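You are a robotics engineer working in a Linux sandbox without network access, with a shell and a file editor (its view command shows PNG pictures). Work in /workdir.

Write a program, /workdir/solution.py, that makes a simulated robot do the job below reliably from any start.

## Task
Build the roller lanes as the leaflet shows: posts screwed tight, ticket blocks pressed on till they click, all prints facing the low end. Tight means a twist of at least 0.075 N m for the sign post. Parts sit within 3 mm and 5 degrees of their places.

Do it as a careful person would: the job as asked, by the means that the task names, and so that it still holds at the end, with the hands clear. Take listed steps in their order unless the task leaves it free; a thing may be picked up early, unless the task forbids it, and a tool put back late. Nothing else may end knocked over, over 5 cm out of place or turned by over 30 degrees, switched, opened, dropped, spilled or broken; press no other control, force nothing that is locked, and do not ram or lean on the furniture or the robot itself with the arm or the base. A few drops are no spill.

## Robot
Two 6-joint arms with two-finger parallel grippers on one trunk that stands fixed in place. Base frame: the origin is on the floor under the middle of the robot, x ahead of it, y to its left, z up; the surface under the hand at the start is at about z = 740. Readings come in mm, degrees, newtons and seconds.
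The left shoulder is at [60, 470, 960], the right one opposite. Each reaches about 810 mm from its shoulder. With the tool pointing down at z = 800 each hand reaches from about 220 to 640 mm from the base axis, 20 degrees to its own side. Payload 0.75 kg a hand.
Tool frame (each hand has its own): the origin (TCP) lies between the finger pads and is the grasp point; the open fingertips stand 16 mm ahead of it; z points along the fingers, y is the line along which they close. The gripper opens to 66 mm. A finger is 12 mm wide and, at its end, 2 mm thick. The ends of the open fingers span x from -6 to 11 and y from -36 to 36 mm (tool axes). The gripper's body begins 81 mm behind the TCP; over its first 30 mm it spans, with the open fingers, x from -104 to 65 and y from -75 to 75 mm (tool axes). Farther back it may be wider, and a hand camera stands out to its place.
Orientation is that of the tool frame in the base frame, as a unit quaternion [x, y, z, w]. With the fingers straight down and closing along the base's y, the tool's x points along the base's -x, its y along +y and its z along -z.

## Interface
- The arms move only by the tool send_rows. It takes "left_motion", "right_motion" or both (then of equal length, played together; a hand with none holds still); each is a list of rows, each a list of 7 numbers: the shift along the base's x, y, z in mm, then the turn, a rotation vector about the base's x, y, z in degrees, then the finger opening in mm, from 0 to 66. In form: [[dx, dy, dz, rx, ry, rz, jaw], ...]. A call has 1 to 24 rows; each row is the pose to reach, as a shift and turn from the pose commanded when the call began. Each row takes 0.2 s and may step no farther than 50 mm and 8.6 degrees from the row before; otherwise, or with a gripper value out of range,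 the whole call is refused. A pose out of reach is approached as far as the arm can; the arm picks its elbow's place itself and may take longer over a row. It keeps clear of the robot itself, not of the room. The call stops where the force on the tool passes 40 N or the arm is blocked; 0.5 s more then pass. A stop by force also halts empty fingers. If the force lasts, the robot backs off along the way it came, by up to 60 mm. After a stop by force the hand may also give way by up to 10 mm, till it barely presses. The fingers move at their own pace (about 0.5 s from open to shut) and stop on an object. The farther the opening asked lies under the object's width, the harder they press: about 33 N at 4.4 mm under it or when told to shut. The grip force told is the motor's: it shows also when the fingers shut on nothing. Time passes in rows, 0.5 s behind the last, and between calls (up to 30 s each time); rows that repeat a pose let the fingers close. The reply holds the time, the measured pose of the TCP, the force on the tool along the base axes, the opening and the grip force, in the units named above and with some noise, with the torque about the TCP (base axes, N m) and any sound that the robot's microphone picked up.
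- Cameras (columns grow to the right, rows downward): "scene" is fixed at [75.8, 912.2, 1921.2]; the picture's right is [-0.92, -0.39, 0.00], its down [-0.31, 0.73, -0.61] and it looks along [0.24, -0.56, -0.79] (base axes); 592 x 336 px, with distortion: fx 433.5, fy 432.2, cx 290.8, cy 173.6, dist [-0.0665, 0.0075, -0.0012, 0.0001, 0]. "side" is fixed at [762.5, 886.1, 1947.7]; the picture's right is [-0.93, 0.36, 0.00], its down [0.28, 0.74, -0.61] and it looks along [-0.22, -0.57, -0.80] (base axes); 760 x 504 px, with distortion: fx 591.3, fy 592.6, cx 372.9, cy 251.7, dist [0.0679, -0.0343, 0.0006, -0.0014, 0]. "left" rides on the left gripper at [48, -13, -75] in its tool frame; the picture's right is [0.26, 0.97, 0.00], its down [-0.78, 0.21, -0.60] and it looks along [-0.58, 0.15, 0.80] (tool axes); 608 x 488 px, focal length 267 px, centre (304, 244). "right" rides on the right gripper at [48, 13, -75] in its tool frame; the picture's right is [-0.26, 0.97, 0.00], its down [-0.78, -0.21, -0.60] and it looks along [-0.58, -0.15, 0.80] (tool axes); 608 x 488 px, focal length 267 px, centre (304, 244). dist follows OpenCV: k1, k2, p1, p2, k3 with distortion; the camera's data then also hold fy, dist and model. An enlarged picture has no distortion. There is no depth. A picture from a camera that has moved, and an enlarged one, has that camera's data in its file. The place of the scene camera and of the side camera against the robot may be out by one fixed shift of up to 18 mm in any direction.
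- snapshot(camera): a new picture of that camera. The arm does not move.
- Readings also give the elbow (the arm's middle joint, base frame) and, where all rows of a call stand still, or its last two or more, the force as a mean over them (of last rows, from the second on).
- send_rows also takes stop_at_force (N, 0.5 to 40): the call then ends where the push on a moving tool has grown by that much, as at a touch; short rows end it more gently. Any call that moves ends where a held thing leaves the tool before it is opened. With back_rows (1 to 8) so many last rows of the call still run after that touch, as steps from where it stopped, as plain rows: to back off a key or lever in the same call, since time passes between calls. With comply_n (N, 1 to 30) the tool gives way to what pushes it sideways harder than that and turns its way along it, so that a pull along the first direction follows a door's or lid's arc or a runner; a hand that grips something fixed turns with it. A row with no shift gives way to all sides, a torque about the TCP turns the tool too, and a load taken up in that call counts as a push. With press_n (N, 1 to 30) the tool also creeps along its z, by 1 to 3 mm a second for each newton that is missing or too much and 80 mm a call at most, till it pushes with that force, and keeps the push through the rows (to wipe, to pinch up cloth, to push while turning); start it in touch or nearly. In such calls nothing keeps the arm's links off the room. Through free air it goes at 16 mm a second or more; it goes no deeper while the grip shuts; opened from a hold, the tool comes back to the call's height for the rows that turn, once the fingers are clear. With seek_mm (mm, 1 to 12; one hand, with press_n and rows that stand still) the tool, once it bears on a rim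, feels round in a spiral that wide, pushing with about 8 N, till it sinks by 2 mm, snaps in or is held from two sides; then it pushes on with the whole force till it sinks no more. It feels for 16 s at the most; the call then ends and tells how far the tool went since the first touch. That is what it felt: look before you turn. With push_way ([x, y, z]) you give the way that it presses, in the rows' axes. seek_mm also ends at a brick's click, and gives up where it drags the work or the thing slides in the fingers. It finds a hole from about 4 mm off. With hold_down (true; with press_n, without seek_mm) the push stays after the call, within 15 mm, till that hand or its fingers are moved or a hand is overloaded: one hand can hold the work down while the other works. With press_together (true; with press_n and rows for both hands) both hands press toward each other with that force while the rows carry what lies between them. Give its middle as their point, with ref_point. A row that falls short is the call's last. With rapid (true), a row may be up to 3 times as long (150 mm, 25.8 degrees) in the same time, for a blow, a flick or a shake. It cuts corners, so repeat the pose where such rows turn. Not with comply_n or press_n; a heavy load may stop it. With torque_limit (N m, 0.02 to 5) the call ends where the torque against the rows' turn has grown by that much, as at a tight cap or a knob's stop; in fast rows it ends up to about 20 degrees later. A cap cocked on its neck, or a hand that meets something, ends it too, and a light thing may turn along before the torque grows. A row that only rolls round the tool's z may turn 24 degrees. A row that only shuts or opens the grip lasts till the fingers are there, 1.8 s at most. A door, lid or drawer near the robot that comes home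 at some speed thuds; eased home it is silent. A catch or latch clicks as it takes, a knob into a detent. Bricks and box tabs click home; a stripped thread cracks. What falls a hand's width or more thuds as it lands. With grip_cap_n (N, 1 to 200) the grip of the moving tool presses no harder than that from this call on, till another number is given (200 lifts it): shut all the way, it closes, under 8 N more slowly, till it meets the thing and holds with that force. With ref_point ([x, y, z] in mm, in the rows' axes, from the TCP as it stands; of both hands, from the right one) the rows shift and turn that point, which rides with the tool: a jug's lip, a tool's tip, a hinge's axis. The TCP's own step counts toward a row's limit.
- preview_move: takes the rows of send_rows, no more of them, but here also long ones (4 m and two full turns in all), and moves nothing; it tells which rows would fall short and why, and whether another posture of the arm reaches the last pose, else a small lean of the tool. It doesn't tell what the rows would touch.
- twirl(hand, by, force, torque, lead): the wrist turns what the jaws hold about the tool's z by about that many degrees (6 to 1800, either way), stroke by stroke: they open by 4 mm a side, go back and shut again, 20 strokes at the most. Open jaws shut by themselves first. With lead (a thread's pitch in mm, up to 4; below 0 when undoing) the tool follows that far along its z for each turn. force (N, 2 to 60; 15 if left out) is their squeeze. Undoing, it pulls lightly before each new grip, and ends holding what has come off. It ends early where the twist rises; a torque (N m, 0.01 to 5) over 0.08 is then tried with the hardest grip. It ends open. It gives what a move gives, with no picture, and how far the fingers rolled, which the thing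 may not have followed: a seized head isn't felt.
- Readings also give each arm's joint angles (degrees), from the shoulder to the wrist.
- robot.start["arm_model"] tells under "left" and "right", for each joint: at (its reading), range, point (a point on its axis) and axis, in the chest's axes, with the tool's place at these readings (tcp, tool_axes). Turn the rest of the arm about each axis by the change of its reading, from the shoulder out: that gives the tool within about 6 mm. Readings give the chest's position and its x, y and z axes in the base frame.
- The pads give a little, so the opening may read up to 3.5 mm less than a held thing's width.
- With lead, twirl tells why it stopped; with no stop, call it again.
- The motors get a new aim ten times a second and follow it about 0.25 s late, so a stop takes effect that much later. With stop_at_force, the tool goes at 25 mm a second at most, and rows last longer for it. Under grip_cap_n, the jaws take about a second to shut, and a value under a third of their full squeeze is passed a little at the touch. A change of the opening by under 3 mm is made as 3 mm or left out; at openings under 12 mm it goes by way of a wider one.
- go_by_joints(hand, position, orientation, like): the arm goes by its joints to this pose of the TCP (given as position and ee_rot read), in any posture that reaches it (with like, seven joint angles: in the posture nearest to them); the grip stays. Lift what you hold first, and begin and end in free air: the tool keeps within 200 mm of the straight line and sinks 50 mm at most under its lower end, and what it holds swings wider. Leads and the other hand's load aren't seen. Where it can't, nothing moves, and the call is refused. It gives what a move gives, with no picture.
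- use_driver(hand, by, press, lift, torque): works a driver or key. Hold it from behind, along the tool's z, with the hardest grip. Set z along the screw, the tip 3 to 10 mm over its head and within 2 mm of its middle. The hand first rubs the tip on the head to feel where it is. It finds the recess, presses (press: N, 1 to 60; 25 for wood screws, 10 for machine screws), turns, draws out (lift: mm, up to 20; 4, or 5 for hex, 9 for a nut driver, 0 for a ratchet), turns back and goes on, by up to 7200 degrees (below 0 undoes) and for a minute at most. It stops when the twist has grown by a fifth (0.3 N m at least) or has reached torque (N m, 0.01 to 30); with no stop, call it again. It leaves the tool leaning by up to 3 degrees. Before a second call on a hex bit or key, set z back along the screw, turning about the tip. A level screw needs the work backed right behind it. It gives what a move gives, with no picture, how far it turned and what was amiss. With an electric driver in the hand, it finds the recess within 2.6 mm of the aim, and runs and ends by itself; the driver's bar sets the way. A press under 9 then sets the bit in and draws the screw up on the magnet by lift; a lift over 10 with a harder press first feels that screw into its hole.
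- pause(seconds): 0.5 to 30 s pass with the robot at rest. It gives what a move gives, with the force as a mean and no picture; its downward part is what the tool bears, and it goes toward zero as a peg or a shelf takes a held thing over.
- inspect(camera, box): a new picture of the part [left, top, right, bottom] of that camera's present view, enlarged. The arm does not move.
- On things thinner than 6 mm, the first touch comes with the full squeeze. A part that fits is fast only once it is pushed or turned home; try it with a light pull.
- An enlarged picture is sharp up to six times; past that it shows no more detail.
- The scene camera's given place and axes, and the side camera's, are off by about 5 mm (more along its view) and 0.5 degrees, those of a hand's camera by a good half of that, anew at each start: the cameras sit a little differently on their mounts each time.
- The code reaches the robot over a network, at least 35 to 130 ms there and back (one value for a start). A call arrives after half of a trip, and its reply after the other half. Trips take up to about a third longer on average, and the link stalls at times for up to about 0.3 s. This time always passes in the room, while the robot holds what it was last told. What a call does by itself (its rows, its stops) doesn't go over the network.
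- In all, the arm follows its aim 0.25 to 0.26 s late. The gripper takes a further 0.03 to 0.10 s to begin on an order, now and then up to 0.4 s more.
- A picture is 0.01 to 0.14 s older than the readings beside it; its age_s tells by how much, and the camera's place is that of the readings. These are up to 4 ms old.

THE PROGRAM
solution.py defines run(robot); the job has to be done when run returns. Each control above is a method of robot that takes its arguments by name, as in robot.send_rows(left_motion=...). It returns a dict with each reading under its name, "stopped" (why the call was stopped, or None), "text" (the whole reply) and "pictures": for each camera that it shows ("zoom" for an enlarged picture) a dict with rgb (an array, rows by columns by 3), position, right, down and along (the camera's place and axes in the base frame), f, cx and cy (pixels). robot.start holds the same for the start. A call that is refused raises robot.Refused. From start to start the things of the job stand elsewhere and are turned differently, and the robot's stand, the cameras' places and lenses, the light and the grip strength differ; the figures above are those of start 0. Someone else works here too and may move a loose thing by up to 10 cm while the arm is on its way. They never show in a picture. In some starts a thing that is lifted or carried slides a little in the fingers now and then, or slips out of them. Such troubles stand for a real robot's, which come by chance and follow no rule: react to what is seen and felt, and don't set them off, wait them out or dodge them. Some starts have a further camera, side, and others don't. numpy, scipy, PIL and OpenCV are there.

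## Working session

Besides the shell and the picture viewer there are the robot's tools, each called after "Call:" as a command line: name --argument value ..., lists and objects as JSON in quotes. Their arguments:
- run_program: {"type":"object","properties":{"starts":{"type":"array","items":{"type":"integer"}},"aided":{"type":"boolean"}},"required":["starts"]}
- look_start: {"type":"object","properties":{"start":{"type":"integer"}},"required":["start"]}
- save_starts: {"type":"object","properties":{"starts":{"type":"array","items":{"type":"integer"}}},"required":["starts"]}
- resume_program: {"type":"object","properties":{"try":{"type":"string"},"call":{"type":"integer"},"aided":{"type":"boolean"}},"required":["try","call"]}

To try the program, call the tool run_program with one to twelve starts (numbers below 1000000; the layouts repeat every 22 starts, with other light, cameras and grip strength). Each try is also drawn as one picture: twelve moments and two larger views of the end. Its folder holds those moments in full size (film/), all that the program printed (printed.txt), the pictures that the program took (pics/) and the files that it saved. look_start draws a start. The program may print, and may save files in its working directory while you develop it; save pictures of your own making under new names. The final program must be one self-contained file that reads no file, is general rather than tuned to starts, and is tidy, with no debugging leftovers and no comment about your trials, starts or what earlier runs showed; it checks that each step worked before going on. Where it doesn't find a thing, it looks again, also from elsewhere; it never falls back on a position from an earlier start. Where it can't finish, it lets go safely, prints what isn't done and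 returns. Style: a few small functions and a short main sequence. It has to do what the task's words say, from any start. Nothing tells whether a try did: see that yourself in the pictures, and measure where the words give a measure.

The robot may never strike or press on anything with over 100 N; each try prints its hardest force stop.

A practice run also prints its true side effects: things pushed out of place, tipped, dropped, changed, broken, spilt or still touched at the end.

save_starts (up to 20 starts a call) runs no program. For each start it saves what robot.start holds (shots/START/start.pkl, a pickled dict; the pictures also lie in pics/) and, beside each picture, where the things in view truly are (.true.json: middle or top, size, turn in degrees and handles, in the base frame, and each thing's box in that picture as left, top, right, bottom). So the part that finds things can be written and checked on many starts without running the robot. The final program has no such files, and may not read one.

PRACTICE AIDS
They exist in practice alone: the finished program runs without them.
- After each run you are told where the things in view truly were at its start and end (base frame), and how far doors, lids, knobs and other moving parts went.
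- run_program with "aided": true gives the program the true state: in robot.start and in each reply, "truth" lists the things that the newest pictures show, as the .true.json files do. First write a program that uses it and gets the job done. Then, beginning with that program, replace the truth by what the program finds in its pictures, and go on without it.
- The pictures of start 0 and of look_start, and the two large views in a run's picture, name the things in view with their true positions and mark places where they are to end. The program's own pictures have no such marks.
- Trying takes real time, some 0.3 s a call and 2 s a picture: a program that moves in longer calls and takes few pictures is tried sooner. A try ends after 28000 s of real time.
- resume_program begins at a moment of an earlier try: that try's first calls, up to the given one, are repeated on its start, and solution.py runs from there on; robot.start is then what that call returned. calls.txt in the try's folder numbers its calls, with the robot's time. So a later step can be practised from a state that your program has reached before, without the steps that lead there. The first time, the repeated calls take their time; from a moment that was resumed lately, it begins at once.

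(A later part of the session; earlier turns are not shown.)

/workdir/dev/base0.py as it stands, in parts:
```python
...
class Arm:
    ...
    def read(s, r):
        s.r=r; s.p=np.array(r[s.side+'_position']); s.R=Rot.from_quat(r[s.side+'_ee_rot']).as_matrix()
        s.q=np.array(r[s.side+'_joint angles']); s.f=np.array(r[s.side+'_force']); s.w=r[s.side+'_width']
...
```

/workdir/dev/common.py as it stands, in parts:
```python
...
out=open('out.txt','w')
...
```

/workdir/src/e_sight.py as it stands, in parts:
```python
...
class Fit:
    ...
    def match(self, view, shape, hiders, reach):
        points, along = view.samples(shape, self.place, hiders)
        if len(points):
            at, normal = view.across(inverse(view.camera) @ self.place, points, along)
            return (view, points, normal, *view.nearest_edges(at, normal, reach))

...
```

```bash
cd /workdir/runs; awk '/^plan stop/{f++} f==2' 031_start17/out.txt | grep -E 'stage|over |lowered|<' | cut -c1-100 | head -42
```

```text
  over [2.12 1.92 2.08] [ 0.3  -0.18 -0.19]
    stage 46.4 [ 0.89 -0.26 -0.99] [-2.2 -5.5  0.8]
    stage 39.4 [ 0.53 -0.65 -3.28] [1.8 4.2 2.9]
    stage 32.3 [0.74 0.51 0.47] [3.2 6.1 2.5]
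    stage 25.2 [ 0.68  0.77 -1.12] [-3.1 -6.8  2.4]
    stage 18.2 [ 0.1  -0.43 -1.75] [-1.1 -0.4  2.7]
    stage 11.1 [ 0.05 -1.27 -4.81] [-0.2 -1.8  3.6]
  lowered [  0.05  -1.27 -15.94] F [-0.2 -1.8  3.6] M [-0.15, 0.06, -0.01] w 7.8 33.7  
  over [0.07 0.36 1.21] [-0.16 -0.05  0.01]
    stage 46.4 [1.03 0.64 0.61] [10.9 19.4 -1.4]
    stage 39.4 [ 0.98 -0.06 -0.33] [ 9.7 18.3  0.1]
    stage 32.3 [ 0.75 -0.22 -3.3 ] [ 7.4 12.  -1.7]
    stage 25.2 [ 0.85 -0.58 -2.91] [10.8 17.6 -0.8]
    stage 18.2 [ 0.71 -0.99 -6.19] [ 9.9 15.4 -0.9]
  lowered [  0.71  -0.99 -24.37] F [ 9.9 15.4 -0.9] M [-0.21, 0.06, 0.0] w 7.8 33.0  
  over [ 1.67  0.82 -1.  ] [ 0.13 -0.17 -0.12]
    stage 46.4 [ 1.09 -0.56 -3.02] [ 8.8 16.4 -0.1]
    stage 39.4 [1.   0.2  0.68] [10.2 17.9 -0.9]
    stage 32.3 [ 1.22  0.2  -2.64] [-3.6 -6.2 -2.7]
    stage 25.2 [ 0.47 -1.85 -6.91] [-2.4 -6.3 -0.8]
  lowered [  0.47  -1.85 -32.16] F [-2.4 -6.3 -0.8] M [0.1, -0.09, -0.07] w 7.8 33.4  
  over [0.93 1.2  1.  ] [ 0.04 -0.17 -0.12]
    stage 46.4 [ 0.61 -0.51 -2.35] [ 9.7 17.  -1.2]
    stage 39.4 [ 0.26 -1.31 -4.35] [ 8.4 16.3 -0.4]
  lowered [  0.26  -1.31 -43.73] F [ 8.4 16.3 -0.4] M [-0.24, 0.04, -0.05] w 7.8 32.8  
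  over [-1.57 -1.69 -4.77] [-0.37  0.13 -0.13]
    stage 46.4 [ 0.38 -0.8   1.37] [3.7 7.6 2.6]
    stage 39.4 [ 0.45 -1.42 -0.23] [2.6 4.5 2.6]
    stage 32.3 [ 0.48 -2.11 -3.11] [3.3 4.4 2.3]
    stage 25.2 [ 0.45 -1.78 -1.18] [ -8.4 -15.8  -0.8]
    stage 18.2 [-0.   -2.94 -3.32] [2.5 4.5 2.8]
    stage 11.1 [-0.42 -3.49 -4.02] [5.3 7.8 6.1]
  lowered [ -0.42  -3.49 -15.15] F [5.3 7.8 6.1] M [-0.06, 0.11, 0.0] w 7.8 33.0  
  over [-0.29  1.28 -0.44] [ 0.12 -0.19 -0.24]
    stage 46.4 [-0.76 -1.05 -5.  ] [ 8.1 14.4  0.5]
  lowered [ -0.76  -1.05 -51.44] F [ 8.1 14.4  0.5] M [-0.19, 0.08, -0.02] w 7.8 33.2  
hand over inf 3.5703824095582997 [350.   -15.   985.   -70.46 -83.97 -27.24] [ 44.     2.5   30.    
hand over inf 1.0823556346453214 [350.    15.   985.   111.34  40.52 -65.95] [ -0.04   0.    49.43  
  over [1.35 1.3  3.36] [ 0.21 -0.2  -0.15]
    stage 46.4 [1.41 0.54 2.17] [3.2 4.1 2.9]
    stage 39.4 [1.59 0.65 2.03] [2.6 3.1 3. ]
    stage 32.3 [1.45 0.38 1.35] [2.5 2.7 3.3]
```

```bash
cd /workdir/runs; cat > ../tools/stats.py <<'EOF'
import sys,glob,re,numpy as np
np.set_printoptions(precision=2,suppress=True,linewidth=200)
tag=sys.argv[1]; D={}
for f in sum((sorted(glob.glob('/workdir/runs/%03d_*/out.txt'%int(r))) for r in sys.argv[2:]),[]):
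    for l in open(f):
        m=re.match(r'  %s ([a-z ]+?) (?:\d )?(\d\.\d\d) (\d+) \[(.*?)\]'%tag,l)
        if m: D.setdefault(m[1],[]).append([float(m[2]),int(m[3]),*map(float,m[4].split())])
for k,v in D.items():
    v=np.array(v); print('%-13s n=%d share'%(k,len(v)),np.percentile(v[:,0],[0,10,50]),'count',np.percentile(v[:,1],[0,10,50]),'max|step|',abs(v[:,2:]).max(0),'p90',np.percentile(abs(v[:,2:]),90,axis=0))
EOF
for t in seat held part fixture; do echo "== $t"; python3 ../tools/stats.py $t 31; done; grep -h 'seat header' 031*/out.txt | cut -c1-80
```

```text
== seat
post          n=20 share [0.58 0.6  0.84] count [42.  47.8 57. ] max|step| [0.7  0.78 2.42 0.55 1.3  0.2 ] p90 [0.31 0.49 2.25 0.48 0.91 0.18]
rail          n=15 share [0.75 0.81 0.86] count [177.  188.6 241. ] max|step| [0.76 1.11 1.99 1.01 1.24 0.36] p90 [0.3  0.32 1.06 0.29 0.41 0.28]
roller        n=40 share [0.75 0.82 0.89] count [56.  58.9 73.5] max|step| [1.84 1.2  3.49 0.46 2.39 2.29] p90 [1.18 0.87 2.55 0.37 1.12 0.45]
yellow block  n=5 share [0.81 0.83 0.86] count [76.  77.6 87. ] max|step| [0.63 1.17 1.53 0.89 0.31 3.19] p90 [0.5  1.14 1.37 0.82 0.29 2.38]
orange block  n=5 share [0.63 0.71 0.91] count [68.  73.2 86. ] max|step| [1.01 1.49 3.03 1.27 1.13 1.35] p90 [0.73 1.32 2.45 1.17 0.97 1.35]
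stop          n=10 share [0.74 0.77 0.88] count [ 99.  102.6 139.5] max|step| [0.35 0.68 1.79 0.85 0.73 0.31] p90 [0.31 0.64 1.39 0.83 0.69 0.18]
header        n=5 share [0.59 0.63 0.75] count [70.  74.4 86. ] max|step| [0.41 2.51 4.5  2.81 0.93 0.22] p90 [0.34 2.47 4.07 2.64 0.86 0.2 ]
== held
header        n=10 share [0.67 0.67 0.74] count [ 93.   97.5 232.5] max|step| [7.33 0.54 9.73 0.95 3.15 0.5 ] p90 [4.58 0.53 5.55 0.38 2.92 0.47]
post          n=13 share [0.75 0.77 0.88] count [ 68.  116.4 181. ] max|step| [1.53 1.18 3.4  0.4  2.02 0.3 ] p90 [1.06 0.8  2.24 0.23 1.44 0.18]
rail          n=17 share [0.61 0.66 0.76] count [293. 296. 393.] max|step| [1.18 1.97 1.17 1.19 2.49 0.44] p90 [1.09 0.84 0.66 0.59 1.44 0.36]
roller        n=57 share [0.42 0.6  0.84] count [ 70.  160.6 247. ] max|step| [8.94 1.74 9.22 0.76 5.14 1.5 ] p90 [1.36 1.09 2.21 0.27 3.76 0.63]
yellow block  n=9 share [0.6  0.6  0.82] count [ 68.  68. 136.] max|step| [3.66 1.32 8.07 1.71 3.09 1.3 ] p90 [2.73 1.14 7.51 1.38 2.97 1.3 ]
orange block  n=24 share [0.73 0.75 0.79] count [123.  208.9 287. ] max|step| [2.71 0.65 3.11 0.91 4.21 1.11] p90 [0.96 0.45 1.6  0.56 2.64 0.44]
stop          n=20 share [0.47 0.74 0.83] count [ 94.  189.6 227. ] max|step| [ 1.27  1.48 11.96  1.94  2.24  1.11] p90 [0.92 1.04 3.49 0.71 1.82 0.34]
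== part
roller        n=51 share [0.11 0.8  0.87] count [11. 77. 88.] max|step| [ 4.11 10.36  4.01  0.34  4.19  4.7 ] p90 [1.71 1.92 2.94 0.23 1.44 2.54]
header        n=16 share [0.43 0.58 0.73] count [ 83.   96.  201.5] max|step| [8.79 3.07 4.06 3.63 1.12 0.96] p90 [7.14 2.52 3.67 2.61 0.85 0.7 ]
post          n=4 share [0.67 0.71 0.81] count [54.  56.4 62.5] max|step| [3.33 1.78 2.83 0.54 1.01 0.57] p90 [3.15 1.58 2.61 0.45 0.97 0.56]
rail          n=4 share [0.77 0.8  0.86] count [210.  218.1 240.5] max|step| [1.65 2.82 2.3  1.72 1.15 0.72] p90 [1.42 2.33 1.91 1.45 0.92 0.52]
yellow block  n=17 share [0.68 0.79 0.9 ] count [54.  64.8 91. ] max|step| [2.87 6.68 6.37 2.02 0.81 5.87] p90 [1.23 4.33 3.86 1.63 0.69 1.69]
orange block  n=16 share [0.74 0.78 0.91] count [75.  76.5 95. ] max|step| [2.27 4.86 3.53 6.45 2.17 2.15] p90 [1.98 3.41 3.06 1.39 1.04 1.43]
stop          n=2 share [0.73 0.74 0.78] count [71.  74.2 87. ] max|step| [2.24 2.45 2.17 1.71 0.12 0.62] p90 [2.13 2.37 1.97 1.54 0.11 0.58]
== fixture
deck          n=278 share [0.57 0.68 0.79] count [ 32.  211.4 373. ] max|step| [3.9  4.8  4.97 1.07 0.91 2.37] p90 [1.13 1.25 1.79 0.56 0.42 0.29]
holder        n=35 share [0.76 0.82 0.89] count [274.  288.2 449. ] max|step| [2.75 1.48 2.41 0.65 0.41 0.86] p90 [1.26 1.03 1.86 0.32 0.29 0.28]
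  seat header 0.59 70 [-0.   -2.42 -4.5  -2.39 -0.13 -0.17] [0.96 0.33 2.49 0.46
  seat header 0.69 104 [-0.02 -2.51 -3.42 -2.81  0.76 -0.03] [0.88 0.18 1.59 0.2
  seat header 0.88 81 [0.24 0.22 1.3  1.04 0.4  0.17] [0.83 0.17 0.49 0.25 0.21 
  seat header 0.88 86 [ 0.12  0.46 -0.55  0.79  0.33 -0.05] [0.93 0.18 0.62 0.22
  seat header 0.75 130 [-0.41 -0.04  0.82 -0.1   0.93 -0.22] [0.56 0.17 1.63 0.2
```

```bash
cd /workdir/runs; python3 - <<'EOF'
import glob,re
for f in sorted(glob.glob('031_*/out.txt')):
    L=open(f).read().split('\n')
    for i,l in enumerate(L):
        m=re.match(r'  held ([a-z ]+?) (\d\.\d\d) (\d+) \[(.*?)\]',l)
        if m:
            st=[abs(float(x)) for x in m[4].split()]
            if max(st[0],st[2])>4.5 or float(m[2])<.6:
                prev=[x for x in L[max(0,i-14):i] if x.startswith(('plan','hand over','  lowered'))]
                nx=[x for x in L[i:i+18] if x.startswith(('  lowered','    [s'))]
                print(f[4:11],l[7:75],'|',prev[-1][:9] if prev else '','|',nx[0].strip(),next((x[:32] for x in nx if 'low' in x),''))
EOF
```

```text
start0/ header 0.78 93 [ 0.76 -0.53  5.09 -0.04  1.33  0.5 ] [1.07 0.14 0.89 | plan head | [s005]   lowered [-0.36 -1.23 -1.45] F 
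start0/ header 0.73 194 [ 4.27 -0.54 -9.73  0.26  3.15  0.24] [2.61 0.09 1.6 | hand over | [s174]   lowered [0.59 1.12 2.26] F [ 1
start11 header 0.67 182 [-7.33 -0.14  4.28  0.95 -1.    0.47] [1.5  0.16 0.9 | hand over | [s120]   lowered [ 0.98 -0.1   3.75] F 
start17 roller 0.42 135 [-0.17  1.05 -0.12 -0.28 -0.93 -1.5 ] [0.03 0.12 0.1 | plan roll | [s039]   lowered [-0.01  0.92 -3.64] F 
start17 roller 0.58 175 [ 0.05  1.   -3.59 -0.19 -0.68  0.13] [0.04 0.15 0.4 | plan roll | [s039]   lowered [-0.01  0.92 -3.64] F 
start17 roller 0.50 131 [ 2.42  0.08 -9.22 -0.01  1.88 -0.2 ] [0.04 0.17 0.2 | plan roll | [s059]   lowered [ -1.94   0.69 -10.36]
start17 roller 0.57 161 [-1.42 -0.14 -0.41 -0.03  2.37  0.12] [0.05 0.07 0.2 |   lowered | [s062]   lowered [-2.38  2.05 -8.57] F 
start17 roller 0.51 136 [-0.45  0.56  2.64 -0.11  0.88  0.49] [0.07 0.07 0.2 |   lowered | [s062]   lowered [-2.38  2.05 -8.57] F 
start17 yellow block 0.75 186 [-3.66 -0.1   8.07  1.71 -0.8   0.64] [0.05 0. | hand over | [s085]   lowered [-0.55 -0.05  0.63] F 
start17 stop 0.47 94 [ 0.92  1.48 -6.55  1.94  0.1  -1.11] [0.58 0.15 1.1  0 | hand over | [s127]   lowered [ 0.56 -2.73 -7.49] F 
start17 stop 0.63 132 [ -0.19  -0.19 -11.96  -0.62   0.24  -0.32] [0.08 0.12 | hand over | [s127]   lowered [ 0.56 -2.73 -7.49] F 
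start7/ roller 0.58 186 [ 1.73  1.12  0.86 -0.25  0.74  0.04] [0.03 0.12 0.1 | plan roll | [s038]   lowered [-0.46 -0.85 -0.81] F 
start7/ roller 0.88 246 [-8.94  1.    3.75 -0.76 -4.22 -1.43] [0.03 0.15 0.1 | plan roll | [s063]   lowered [ 0.18  1.24 -0.76] F 
start7/ yellow block 0.82 181 [-2.5   0.02  7.37 -1.14  0.59  0.74] [0.06 0. | hand over | [s090]   lowered [-1.2  -0.15 -0.32] F 
```

```bash
cd /workdir && cp -r src bak/src_ctx7 && wc -l src/*.py dev/*.py && cat src/a_geom.py src/b_shapes.py src/c_parts.py
```

```text
   102 src/a_geom.py
    97 src/b_shapes.py
    38 src/c_parts.py
   218 src/d_arm.py
   182 src/e_sight.py
    27 src/f_calib.py
   147 src/g_world.py
   102 src/h_find.py
   166 src/i_plan.py
   243 src/j_bench.py
   234 src/k_skills.py
   213 src/l_fasten.py
    74 src/m_main.py
    47 dev/base0.py
    84 dev/base1.py
    95 dev/common.py
    27 dev/e1.py
    18 dev/e10.py
    14 dev/e11.py
    11 dev/e12.py
     6 dev/e13.py
    25 dev/e14.py
     5 dev/e15.py
    13 dev/e16.py
    39 dev/e2.py
    37 dev/e3.py
    18 dev/e4.py
    25 dev/e5.py
    19 dev/e6.py
    21 dev/e7.py
    13 dev/e8.py
    13 dev/e9.py
  2373 total
"""Builds the roller lane unit with two soft arms, guided by the hand cameras.

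Lengths are in mm, angles in degrees, poses are 4x4 matrices in the base frame.
"""
import itertools
from collections import namedtuple
from contextlib import suppress
from copy import copy
from functools import cached_property, lru_cache

import cv2
import numpy as np
from scipy.optimize import least_squares
from scipy.spatial import ConvexHull
from scipy.spatial.transform import Rotation

TABLE = 740.0
X, Y, Z = np.eye(3)
UP = Z


class Trouble(Exception):
    """A step did not work out."""


# ---------------------------------------------------------------- geometry

def turn(vector):
    return Rotation.from_rotvec(np.radians(vector)).as_matrix()


def turn_of(matrix):
    return np.degrees(Rotation.from_matrix(matrix[..., :3, :3]).as_rotvec())


def pose(place=(0, 0, 0), by=(0, 0, 0)):
    """A pose from a place and a rotation vector or matrix."""
    result = np.eye(4)
    result[:3, 3] = place
    result[:3, :3] = by if np.ndim(by) == 2 else turn(by)
    return result


def flat(x, y, z, yaw=0.0):
    return pose((x, y, z), (0, 0, yaw))


def yaw_of(where):
    return np.degrees(np.arctan2(where[1, 0], where[0, 0]))


def inverse(where):
    return pose(-where[:3, :3].T @ where[:3, 3], where[:3, :3].T)


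def carry(where, points):
    return np.asarray(points, float) @ where[:3, :3].T + where[:3, 3]


def shifted(where, by):
    return pose(where[:3, 3] + by, where[:3, :3])


def backed(tool, by):
    return tool @ pose((0, 0, -by))


def step_of(where):
    return np.r_[where[:3, 3], turn_of(where)]


def stepped(where, step):
    return where @ pose(step[:3], step[3:])


def between(a, b, share):
    return pose(a[:3, 3] + share * (b[:3, 3] - a[:3, 3]), turn(share * turn_of(b @ inverse(a))) @ a[:3, :3])


def length(vector):
    return np.linalg.norm(vector, axis=-1)


def unit(vector):
    return np.asarray(vector) / np.maximum(length(vector), 1e-9)[..., None]


def angle(a, b):
    return np.degrees(np.arccos(np.clip(unit(a) @ unit(b), -1, 1)))


def about(point, vector):
    """A turn about an axis through a point, to put in front of a pose."""
    return pose(point, vector) @ pose(-np.asarray(point, float))


def pointing(place, heading, lean=0.0, toward=0.0):
    """A tool pose: fingers down, camera looking along heading, fingers leaning toward a bearing."""
    upright = turn((0, 0, heading)) @ np.diag([-1.0, 1.0, -1.0])
    return pose(place, turn(turn((0, 0, toward)) @ [0, -lean, 0]) @ upright)




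# ---------------------------------------------------------------- shapes

class Shape:
    """Convex solids that hide and block, and the edges that a camera sees on them.

    An edge is two ends and two face normals; with normals it shows only as an outline.
    """

    def __init__(self, solids=(), edges=()):
        self.solids, self.edges = [np.array(s, float) for s in solids], np.reshape(edges, (-1, 4, 3))

    def __add__(self, other):
        return Shape(self.solids + other.solids, np.vstack([self.edges, other.edges]))

    def at(self, where):
        edges = self.edges @ where[:3, :3].T
        edges[:, :2] += where[:3, 3]
        return Shape([carry(where, s) for s in self.solids], edges)

    @cached_property
    def planes(self):
        faces = [np.unique(ConvexHull(s).equations.round(3), axis=0) for s in self.solids]
        planes = np.tile([0, 0, 0, -1e3], (len(faces), max(map(len, faces)), 1))
        for row, face in zip(planes, faces):
            row[:len(face)] = face
        return planes

    @cached_property
    def cloud(self):
        """Points along the ridges of the solids."""
        points = []
        for solid in self.solids:
            hull = ConvexHull(solid)
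            for face, others in enumerate(hull.neighbors):
                for other in others[others > face]:
                    if hull.equations[face, :3] @ hull.equations[other, :3] < 0.999:
                        a, b = solid[np.intersect1d(hull.simplices[face], hull.simplices[other])]
                        points += list(np.linspace(a, b, int(length(b - a) / 7) + 2))
        return np.unique(np.round(points, 2), axis=0)

    def hides(self, eye, points):
        height = (self.planes[..., :3] @ eye + self.planes[..., 3])[..., None]
        slope = self.planes[..., :3] @ (points - eye).T
        share = -height / np.where(abs(slope) < 1e-9, 1e-9, slope)
        enter = np.where(slope <= -1e-9, share, 0).max(1).clip(0)
        leave = np.where(slope > -1e-9, share, 1).min(1).clip(None, 1)
        return ((leave - enter) * length(points - eye) > 0.7).any(0)

    def distance(self, points):
        return (self.planes[..., :3] @ points.T + self.planes[..., 3:]).max(1).min(0)


def lines(pairs):
    return Shape(edges=[(a, b, (0, 0, 0), (0, 0, 0)) for a, b in pairs])


def loop(points):
    return lines(zip(points, np.roll(points, -1, axis=0)))


def corners(xs, ys, zs):
    return np.array(list(itertools.product(xs, ys, zs)), float)


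def rectangle(xs, ys, z):
    return loop(corners(xs, ys, [z])[[0, 1, 3, 2]])


def box(xs, ys, zs):
    points = corners(xs, ys, zs)
    return (Shape([points]) + rectangle(xs, ys, zs[0]) + rectangle(xs, ys, zs[1])
            + lines(zip(points[::2], points[1::2])))


def ring(radius, z, sides=24, first=0.0):
    turns = 2 * np.pi * (np.arange(sides) + first) / sides
    return np.c_[radius * np.cos(turns), radius * np.sin(turns), np.full(sides, z)]


def round_part(*profile):
    """A convex body of revolution about z, from pairs of radius and height."""
    shape = Shape([np.vstack([ring(r, z, 12) for r, z in profile])])
    for (r0, z0), (r1, z1) in zip(profile, profile[1:]):
        normals = [ring(z1 - z0, r0 - r1, first=half) for half in (-0.5, 0.5)]
        shape += Shape(edges=np.stack([ring(r0, z0), ring(r1, z1), *normals], 1))
    return sum((loop(ring(r, z)) for r, z in profile), shape)


def comb(half, top, floor):
    """A plate across x that stands on a floor, from the (y, z) points of its upper outline."""
    outline = [(top[0][0], floor), *top, (top[-1][0], floor)]
    sides = [np.insert(outline, 0, x, axis=1) for x in (-half, half)]
    strips = [[(x, y, z) for x in (-half, half) for y, high in pair for z in (floor, high)]
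              for pair in zip(top, top[1:]) if pair[1][0] > pair[0][0]]
    return Shape(strips) + loop(sides[0]) + loop(sides[1]) + lines(zip(*sides))


# ---------------------------------------------------------------- the gripper and the parts

@lru_cache(maxsize=64)
def fingers(opening):
    tip = np.vstack([corners((-4, 10), (-1, 2.5), [17]), corners((-16, 21), (3, 22), [-40])])
    root = np.vstack([corners((-17, 26), (3, 25), (-42, -55)), corners((-17, 22), (4, 27), (-38, -72))])
    return Shape([(part + [0, opening / 2, 0]) * [1, side, 1] for part in (tip, root) for side in (-1, 1)])


def rail_top():
    points = [(-105, 53), (-102.5, 55.5), (-99, 55.5), (-96.5, 53), (-96.5, 5), (-91.5, 5), (-91.5, 53),
              (-89, 55.5), (-83, 55.5)]
    for y, z in AXLES:
        points += [(y - 6, z + 13.5), (y - 3.5, z + 11), (y - 3.5, z - 3), (y + 3.5, z - 3), (y + 3.5, z + 11),
                   (y + 6, z + 13.5)]
    return points + [(102.5, 46.5), (105, 44)]


DECK_TOP, HOLDER_TOP = TABLE + 21.0, TABLE + 16.0
LANES, RAIL_LINES, STUD_LINE, PIN_LINE, STOP_LINE = (-48, 48), (-96, 0, 96), 126, -127, -94
AXLES = [(-60 + 48 * k, 18 + 5 * k) for k in range(4)]

STUD, PIN = round_part((4, 0), (4, 10.5), (3, 11.5)), round_part((4, 0), (4, 10), (2.5, 14))
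DECK = sum([rectangle((x - 5.5, x + 5.5), ys, 0) for x in RAIL_LINES for ys in ((37.5, 82.5), (-79.5, -50.5))]
           + [peg.at(flat(x, y, 0)) for peg, y in ((STUD, STUD_LINE), (PIN, PIN_LINE)) for x in LANES],
           box((-112, 112), (-140, 140), (-18, 0)))
HOLDER = box((-20, 240), (-110, 110), (-16, 0))
MAT = box((-100, 100), (-125, 125), (0, 6))
RAIL = comb(8, rail_top(), 0)
POST = round_part((7.5, 0), (7.5, 100)) + round_part((4, 100), (4, 115.5), (2.5, 119))
STOP = box((-46, 46), (-2, 2), (0, 60)) + box((-39, 39), (-4.4, 4.4), (38.2, 45.8))
ROLLER = (round_part((9.5, -38.5), (11, -37), (11, 37), (9.5, 38.5))
          + round_part((3, 38.5), (3, 46)) + round_part((3, -46), (3, -38.5))).at(pose(by=(0, 90, 0)))
BLOCK = box((-30, 30), (-9, 9), (0, 32)) + rectangle((-30, 30), (-9, 9), 10) + loop(ring(4.3, 0))
HEADER = sum([loop(ring(4.3, z) + [x, 0, 0]) for x in LANES for z in (0, 12)],
             box((-95, 95), (-14, -10), (0, 50)) + box((-95, 95), (-10, 10), (0, 12)))
```

```bash
cd /workdir && cat src/d_arm.py src/e_sight.py
```

```text
# ---------------------------------------------------------------- arms

ELBOW, FOREARM, HAND = np.array([59.55, 0.0, 300.0]), 300.0, 199.7
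FRICTION = np.array([0.18, 1.1, 0.45, 0.15, 0.22, 0.2])
SOFTNESS = np.array([0.38, 0.38, 0.15, 0.9, 0.3, 0.9])
LOWEST, HIGHEST = np.array([-60, -60, 14, -115, 14, -172]), np.array([140, 71.5, 170, 115, 123, 172])
REACH = 603.0
KNUCKLES = np.array([(-100, 0, -100, 1), (60, 0, -90, 1), (0, 70, -95, 1), (0, -70, -95, 1), (0, 0, -200, 1)])
TRUNK, TRUNK_GAP = np.array([-14, 116, 715]), 247


def spin(axis, degrees):
    c, s = np.cos(np.radians(degrees)), np.sin(np.radians(degrees))
    return np.array([[c, 0, s], [0, 1, 0], [-s, 0, c]] if axis == "y" else [[c, -s, 0], [s, c, 0], [0, 0, 1]])


class Arm:
    """One arm: its kinematics, its calibration and moves that allow for sag and friction."""

    def __init__(self, robot, side):
        self.robot, self.side = robot, side
        self.sign = 1 if side == "left" else -1
        self.shoulder = np.array([60.0, 470.0 * self.sign, 960.0])
        self.home = pointing((280, 470 * self.sign, 1060), 0)
        self.offsets, self.mount_error, self.mounts, self.mishaps = np.zeros(6), np.zeros(6), [], []
        self.band, self.slack = FRICTION.copy(), np.array([0, -0.6, 0, 0, 0, 0.0])
        self.take(robot.start)
        self.aim = self.read + self.sag(self.read) + self.band * self.slack
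        self.jaw, self.wood, self.snapped = 66.0, (0.2, -0.35, 5.07), False

    def chain(self, q):
        """The tool's pose, the joints' axes and points on them."""
        base = spin("z", -self.sign * q[0])
        elbow = self.shoulder + base @ spin("y", q[1]) @ ELBOW
        fore = base @ spin("y", q[1] + q[2])
        wrist = elbow + FOREARM * fore[:, 2]
        hand = fore @ spin("z", -self.sign * q[3]) @ spin("y", q[4])
        tool = pose(wrist + HAND * hand[:, 2], hand @ spin("z", -self.sign * q[5]))
        axes = [-self.sign * UP, base[:, 1], base[:, 1], -self.sign * fore[:, 2], hand[:, 1], -self.sign * hand[:, 2]]
        return tool, np.array(axes), np.array([self.shoulder, self.shoulder, elbow, wrist, wrist, wrist])

    def forward(self, q):
        return self.chain(q)[0]

    def jacobian(self, q):
        tool, axes, points = self.chain(q)
        return np.vstack([np.radians(np.cross(axes, tool[:3, 3] - points).T), axes.T])

    def stretch(self, tool):
        return length(tool[..., :3, 3] - HAND * tool[..., :3, 2] - self.shoulder)

    def joints(self, tool):
        x, y, z = (tool[..., :3, 3] - HAND * tool[..., :3, 2] - self.shoulder).T
        upper, kink = length(ELBOW), np.arctan2(ELBOW[0], ELBOW[2])
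        bend = np.arccos(np.clip((x * x + y * y + z * z - upper ** 2 - FOREARM ** 2) / (2 * upper * FOREARM), -1, 1))
        lift = np.arctan2(np.hypot(x, y), z) - np.arctan2(FOREARM * np.sin(bend), upper + FOREARM * np.cos(bend))
        bearing = np.arctan2(y, x)
        rest = Rotation.from_euler("YZ", -np.stack([lift + bend, bearing], -1)).as_matrix() @ tool[..., :3, :3]
        return np.degrees(np.stack([
            -self.sign * bearing, lift - kink, bend + kink, -self.sign * np.arctan2(rest[..., 1, 2], rest[..., 0, 2]),
            np.arccos(np.clip(rest[..., 2, 2], -1, 1)), -self.sign * np.arctan2(rest[..., 2, 1], -rest[..., 2, 0])], -1))

    def spare(self, tool):
        """How far a pose lies inside the arm's range and off the trunk, in mm or in degrees of a joint."""
        q, stretch = self.joints(tool) - self.offsets, self.stretch(tool)
        gap = length((abs(KNUCKLES @ np.swapaxes(tool, -1, -2))[..., :3] - TRUNK).clip(0)).min(-1) - TRUNK_GAP
        return np.min([np.minimum(q - LOWEST, HIGHEST - q).min(-1), REACH - stretch, stretch - 200, gap], 0)

    def sag(self, q):
        _, _, points = self.chain(q)
        elbow, wrist = length(points[2:4, :2] - self.shoulder[:2])
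        return np.array([0, -0.0028 * wrist - 0.0002 * elbow, -0.001 * (wrist - elbow), 0, 0, 0])

    def take(self, reply):
        self.reply, self.width = reply, reply[self.side + "_width"]
        self.force = np.array(reply[self.side + "_force"])
        q = np.delete(reply[self.side + "_joint angles"], 2)
        told = pose(reply[self.side + "_position"], Rotation.from_quat(reply[self.side + "_ee_rot"]).as_matrix())
        model, weight = self.forward(q), np.repeat([10.0, 14.0], 3)
        miss = np.r_[told[:3, 3] - model[:3, 3], turn_of(told @ inverse(model))]
        jac = self.jacobian(q) * weight[:, None]
        self.read = q + np.linalg.solve(jac.T @ jac + np.eye(6) / 0.04 ** 2, jac.T @ (miss * weight))

    @property
    def tool(self):
        return self.forward(self.read + self.offsets)

    place = tool

    @property
    def lens(self):
        """The camera's pose in the tool frame."""
        told = np.mean(self.mounts[:12], axis=0)
        return stepped(pose(told[:3], told[3:]), self.mount_error)

    def rows(self, aims):
        """Takes as many joint aims off a list as one call can play, and gives their rows."""
        start = last = self.forward(self.aim)
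        rows = []
        while aims and len(rows) < 22:
            self.aim = aims.pop(0)
            goal = self.forward(self.aim)
            parts = int(max(length(goal[:3, 3] - last[:3, 3]) / 48, length(turn_of(goal @ inverse(last))) / 8.3)) + 1
            for row in (between(last, goal, (k + 1) / parts) for k in range(parts)):
                rows.append(np.r_[row[:3, 3] - start[:3, 3], turn_of(row @ inverse(start)), self.jaw].tolist())
            last = goal
        return rows

    def heed(self, reply):
        self.take(reply)
        self.snapped |= "snap" in reply["text"]
        if reply["stopped"]:
            self.slack = np.zeros(6)
            self.aim = self.read + self.sag(self.read)
            raise Trouble("the %s arm was stopped: %s" % (self.side, reply["stopped"]))

    def send(self, aims):
        aims = list(aims)
        while aims:
            self.heed(self.robot.send_rows(**{self.side + "_motion": self.rows(aims)}))

    def effort(self, q, force, point):
        """How far the joints' aims must lead for the hand to push with a force at a point of the tool."""
        tool, axes, points = self.chain(q)
        return SOFTNESS * (np.cross(axes, carry(tool, point) - points) @ force) / 1000

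    def aims(self, path, push=None, point=(0, 0, 0)):
        """The aims that lead the arm along true joint angles, pushing with a force if one is given."""
        last, aims = self.read, []
        for q in path:
            q = q - self.offsets
            self.slack = np.clip(self.slack + (q - last) / 0.06, -1, 1)
            aims.append(q + self.sag(q) + self.band * self.slack + (0 if push is None else self.effort(q, push, point)))
            last = q
        return aims

    def follow(self, path, push=None, point=(0, 0, 0)):
        """Follows true joint angles; in free air the end reading corrects the account of the aim."""
        before = self.read
        self.send(self.aims(path, push, point))
        if push is None:
            loose = np.clip((self.aim - self.read - self.sag(self.read)) / self.band, -1, 1)
            self.slack = np.where((abs(self.read - before) > 0.12) & (abs(self.slack) > 0.99), self.slack, loose)
            self.aim = self.read + self.sag(self.read) + self.band * self.slack

    def line(self, goal, pace=25.0, push=None, point=(0, 0, 0)):
        start = self.tool
        rows = max(length(goal[:3, 3] - start[:3, 3]) / pace, length(turn_of(goal @ inverse(start))) / 6)
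        self.follow([self.joints(between(start, goal, s)) for s in eased(rows)], push, point)

    def swing(self, *goals, pace=35.0):
        """Goes through some poses, straight in its joints."""
        start, path = self.read + self.offsets, []
        for end in map(self.joints, goals):
            marks = [self.forward(q) for q in np.linspace(start, end, 6)]
            rows = sum(max(length(b[:3, 3] - a[:3, 3]) / pace, length(turn_of(b @ inverse(a))) / 7.5)
                       for a, b in zip(marks, marks[1:]))
            path += [start + s * (end - start) for s in eased(rows)]
            start = end
        self.follow(path)

    def miss(self, goal, point=(0, 0, 0)):
        return carry(goal, point) - carry(self.tool, point)

    def settle(self, goal, within=0.7, point=(0, 0, 0), tries=8):
        """Nudges the arm till a point that rides with the tool is at its goal."""
        for _ in range(tries):
            if length(self.miss(goal, point)) < within and length(turn_of(goal @ inverse(self.tool))) < 0.8:
                return True
            self.follow([self.joints(goal)])
        return False

    def approach(self, goal, point=(0, 0, 0), within=0.5, tries=8, way=-UP):
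        """Comes to a pose one way with all joints' play taken up, anew till a point of the tool is in line."""
        q = self.joints(goal)
        run = q - self.joints(shifted(goal, -9 * way))
        ways = np.where(run < 0, -1, 1)
        run = ways * np.maximum(abs(run), [0.5, 0.5, 0.8, 1, 1, 1])
        aim = q - self.offsets + self.sag(q)
        for n in range(tries):
            self.send([aim - share * run + self.band * ways * (1 if share < 1 else -1)
                       for share in (1, 1, 0.7, 0.4, 0.15, 0)])
            self.slack = 1.0 * ways
            miss = self.miss(goal, point)
            if length(np.cross(miss, way)) < within * (1 + n / 10) and abs(miss @ way) < 1.5:
                break
            aim = aim + (q - self.offsets - self.read) / (n + 1.5)

    def advance(self, start, goal, pace):
        """Goes on from one pose to the next with the lead that the aim has now."""
        path = np.array([between(start, goal, s) for s in eased(length((goal - start)[:3, 3]) / pace)])
        self.send(self.aim + self.joints(path) - self.joints(start))

    def press(self, force, point=(0, 0, 0)):
        """Pushes with about this force from where the hand stands."""
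        lead = self.effort(self.read, force, point)
        aim = self.read + self.sag(self.read) + lead + self.band * np.clip(lead / 0.2, -1, 1)
        self.send(np.linspace(self.aim, aim, 5)[1:])

    def relax(self):
        self.slack = np.zeros(6)
        self.send(np.linspace(self.aim, self.read + self.sag(self.read), 3)[1:])

    def grip(self, jaw):
        if jaw != self.jaw:
            self.jaw = float(np.clip(jaw, 0, 66))
            self.send([self.aim] * (1 if jaw else 2))


def eased(rows):
    """Shares of a move, with a soft start and end."""
    if rows <= 0.3:
        return [1.0]
    count = int(np.ceil(rows)) + 2
    speed = np.minimum(np.minimum(np.arange(1, count + 1) / 2, np.arange(count, 0, -1) / 3), 1)
    return np.cumsum(speed) / speed.sum()




# ---------------------------------------------------------------- pictures

class View:
    """A picture from a hand camera, with the place that the arm's calibration gives it."""

    def __init__(self, arm, picture):
        self.arm, self.read, self.width, self.rgb = arm, arm.read, arm.width, picture["rgb"]
        self.focal, self.centre = picture["f"], np.array([picture["cx"], picture["cy"]]) - 0.5
        self.size = np.array(self.rgb.shape[1::-1])
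        axes = Rotation.from_matrix(np.column_stack([picture[k] for k in ("right", "down", "along")]))
        arm.mounts.append(step_of(inverse(arm.forward(arm.read)) @ pose(picture["position"], axes.as_matrix())))
        self.blind = fingers(self.width)
        self.smooth = cv2.GaussianBlur(self.rgb.astype(np.float32), (0, 0), 0.8)

    @property
    def tool(self):
        return self.arm.forward(self.read + self.arm.offsets)

    @property
    def camera(self):
        return self.tool @ self.arm.lens

    def pixels(self, points):
        """Where points given in the camera's frame show."""
        return points[..., :2] / np.maximum(points[..., 2:], 1.0) * self.focal + self.centre

    @cached_property
    def clear(self):
        """The pixels that the fingers, and what they hold, leave free."""
        mask = np.ones(self.size[::-1], np.uint8)
        for solid in self.blind.at(inverse(self.arm.lens)).solids:
            cv2.fillConvexPoly(mask, cv2.convexHull(self.pixels(solid).astype(np.int32)), 0)
        mask[[0, -1]] = mask[:, [0, -1]] = 0
        return cv2.erode(mask, np.ones((7, 7), np.uint8)) > 0

    def behind(self, load):
        """The same view, blind where a held part shows."""
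        view = copy(self)
        if load:
            view.blind += load.shape.at(load.local)
            vars(view).pop("clear", None)
        return view

    def pick(self, image, pixels):
        column, row = np.moveaxis(np.clip(np.rint(pixels), 0, self.size - 1).astype(int), -1, 0)
        return image[row, column]

    def shows(self, points):
        return (points[..., 2] > 15) & self.pick(self.clear, self.pixels(points))

    def samples(self, shape, where, hiders=(), step=5.0):
        """Points on a shape's edges that should show here, and the edges' directions."""
        local = inverse(self.camera) @ where
        eye = inverse(local)[:3, 3]
        a, b, one, other = shape.edges.transpose(1, 0, 2)
        live = ((a - eye) * one).sum(1) * ((a - eye) * other).sum(1) <= 0
        a, b = a[live], b[live]
        near, far = carry(local, a), carry(local, b)
        spans = length(np.cross(near, far)) / np.maximum(length(near + far) / 2, 60) ** 2 * self.focal
        ends = np.cumsum(spans)
        marks = np.arange(step / 2, ends[-1], step)
        edge = np.searchsorted(ends, marks)
        points = b[edge] + ((ends[edge] - marks) / spans[edge])[:, None] * (a - b)[edge]
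        keep = self.shows(carry(local, points))
        for other_shape, other_place in [(shape, where), *hiders]:
            into = inverse(other_place) @ where
            keep[keep] = ~other_shape.hides(carry(into, eye), carry(into, points[keep]))
        return points[keep], unit(b - a)[edge][keep]

    def across(self, local, points, along):
        """The pixels of edge points and the edges' normals in the picture."""
        at = self.pixels(carry(local, points))
        way = unit(self.pixels(carry(local, points + along)) - at)
        return at, way[:, ::-1] * [-1, 1]

    def nearest_edges(self, at, normal, reach):
        """For each pixel the best edge along its normal, and how plain that edge is."""
        steps = np.arange(-reach - 1.5, reach + 1.6, 0.5)
        spots = at[:, None] + steps[:, None] * normal[:, None]
        sideways = normal[:, None, ::-1] * [1.5, -1.5]
        colours = np.mean([cv2.remap(self.smooth, (spots + k * sideways).astype(np.float32), None, cv2.INTER_LINEAR,
                                     borderMode=cv2.BORDER_REPLICATE) for k in (-1, 0, 1)], axis=0)
        change = length(colours[:, 2:] - colours[:, :-2])
        before, middle, after = change[:, :-2], change[:, 1:-1], change[:, 2:]
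        contrast = middle / (colours[:, 2:-2].mean(2) + 25)
        worth = ((middle >= before) & (middle > after) & (contrast > 0.035)) * np.sqrt(contrast.clip(0, 0.4))
        best = np.arange(len(at)), (worth * np.exp(-(steps[2:-2] / reach) ** 2)).argmax(1)
        bend = np.minimum(before[best] - 2 * middle[best] + after[best], -1e-6)
        shift = steps[2:-2][best[1]] + (0.25 * (before[best] - after[best]) / bend).clip(-0.5, 0.5)
        return at + shift[:, None] * normal, (worth[best] > 0) * np.minimum(contrast[best] / 0.12, 1)

    @cached_property
    def colours(self):
        """Masks of the colours of the job, with the table's wood for a white balance."""
        logs = np.log(self.smooth + 4)
        red, blue = logs[..., 0] - logs[..., 1], logs[..., 2] - logs[..., 1]
        wooden = (abs(red - 0.2) < 0.15) & (abs(blue + 0.35) < 0.18) & (logs[..., 1] > 4.3)
        if wooden.mean() > 0.08:
            self.arm.wood = [np.median(x[wooden]) for x in (red, blue, logs[..., 1])]
        red, blue, light = red - self.arm.wood[0] + 0.2, blue - self.arm.wood[1] - 0.32, logs[..., 1] - self.arm.wood[2]
        plain = (abs(red + 0.02) < 0.12) & (abs(blue) < 0.13)
        masks = dict(wood=(abs(red - 0.2) < 0.12) & (abs(blue + 0.34) < 0.17), white=plain & (light > 0.1),
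                     grey=plain & (abs(light + 0.25) < 0.5), dark=plain & (light < -0.5), blue=abs(blue - 0.4) < 0.2,
                     navy=blue > 0.62, yellow=(blue < -0.7) & (red < 0.2), orange=(blue < -0.5) & (red > 0.36),
                     red=(blue > -0.2) & (red > 0.3))
        for printed in ("navy", "yellow", "orange"):
            masks[printed] = cv2.morphologyEx(np.uint8(masks[printed]), cv2.MORPH_CLOSE, np.ones((21, 21))) > 0
        return masks

    @cached_property
    def slopes(self):
        """The strongest colour change at each pixel, as a vector of length up to 1."""
        change = np.stack([cv2.Sobel(self.smooth, -1, 1 - k, k) / 8 for k in (0, 1)], -1)
        change = np.take_along_axis(change, length(change).argmax(2)[..., None, None], 2)[:, :, 0]
        contrast = length(change) / (self.smooth.mean(2) + 25)
        return unit(change) * ((contrast - 0.01) / 0.05).clip(0, 1)[..., None]


class Fit:
    """The pose near a guess at which a shape's edges lie best on the edges in some views.

    spread says how far off the guess may be, in mm and degrees along the shape's own axes.
    """

    def __init__(self, views, shape, guess, spread, reaches=(6, 4, 3, 2), hiders=()):
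        self.place, self.share, self.count = guess, 0.0, 0
        self.knowledge = prior = np.diag(1 / np.square(spread, dtype=float))
        for reach in reaches:
            self.pairs = [p for p in (self.match(view, shape, hiders, reach) for view in views) if p]
            if not self.pairs:
                return
            for _ in range(4):
                miss, slope, plain = (np.concatenate(x) for x in zip(*(self.misses(*p) for p in self.pairs)))
                weight = plain / (1 + (miss / (0.3 * reach)) ** 2) ** 2
                self.knowledge = slope.T * weight @ slope + prior
                pull = slope.T * weight @ miss - prior @ step_of(inverse(guess) @ self.place)
                self.place = stepped(self.place, np.linalg.solve(self.knowledge, pull))
            self.weight, self.count = weight, int(np.sum((plain > 0) & (abs(miss) < 1)))
            self.share = self.count / len(miss)

    def match(self, view, shape, hiders, reach):
        points, along = view.samples(shape, self.place, hiders)
        if len(points):
            at, normal = view.across(inverse(view.camera) @ self.place, points, along)
            return (view, points, normal, *view.nearest_edges(at, normal, reach))

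    def misses(self, view, points, normal, found, plain):
        local = inverse(view.camera) @ self.place
        seen = carry(local, points)
        slope = np.c_[normal, -(normal * seen[:, :2]).sum(1) / seen[:, 2]] * view.focal / seen[:, 2:] @ local[:3, :3]
        return ((found - view.pixels(seen)) * normal).sum(1), np.c_[slope, np.radians(np.cross(points, slope))], plain

    @property
    def doubt(self):
        return np.sqrt(np.diag(np.linalg.inv(self.knowledge)))


def scan(view, shape, guess, steps, hiders=(), best=3):
    """Those steps from a guess that put the shape's edges best on the picture's."""
    points, along = view.samples(shape, guess, hiders)
    if len(points) < 8:
        return []
    points, along = (x[::len(points) // 150 + 1] for x in (points, along))
    local = inverse(view.camera) @ guess
    turns = local[:3, :3] @ turn(steps[:, 3:])
    seen = points @ turns.transpose(0, 2, 1) + carry(local, steps[:, :3])[:, None]
    at = view.pixels(seen)
    way = unit(view.pixels(seen + along @ turns.transpose(0, 2, 1)) - at)
    slope = view.pick(view.slopes, at)
    agree = abs(way[..., 0] * slope[..., 1] - way[..., 1] * slope[..., 0]) - abs((way * slope).sum(2))
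    score, found = (agree * view.pick(view.clear, at)).mean(1), []
    for _ in range(best):
        k = score.argmax()
        found.append(stepped(guess, steps[k]))
        score[length(at - at[k]).mean(1) < 3] = -1
    return found


def lattice(spread, counts):
    return np.array(list(itertools.product(*(np.linspace(-s, s, n) if n > 1 else [0] for s, n in zip(spread, counts)))))
```

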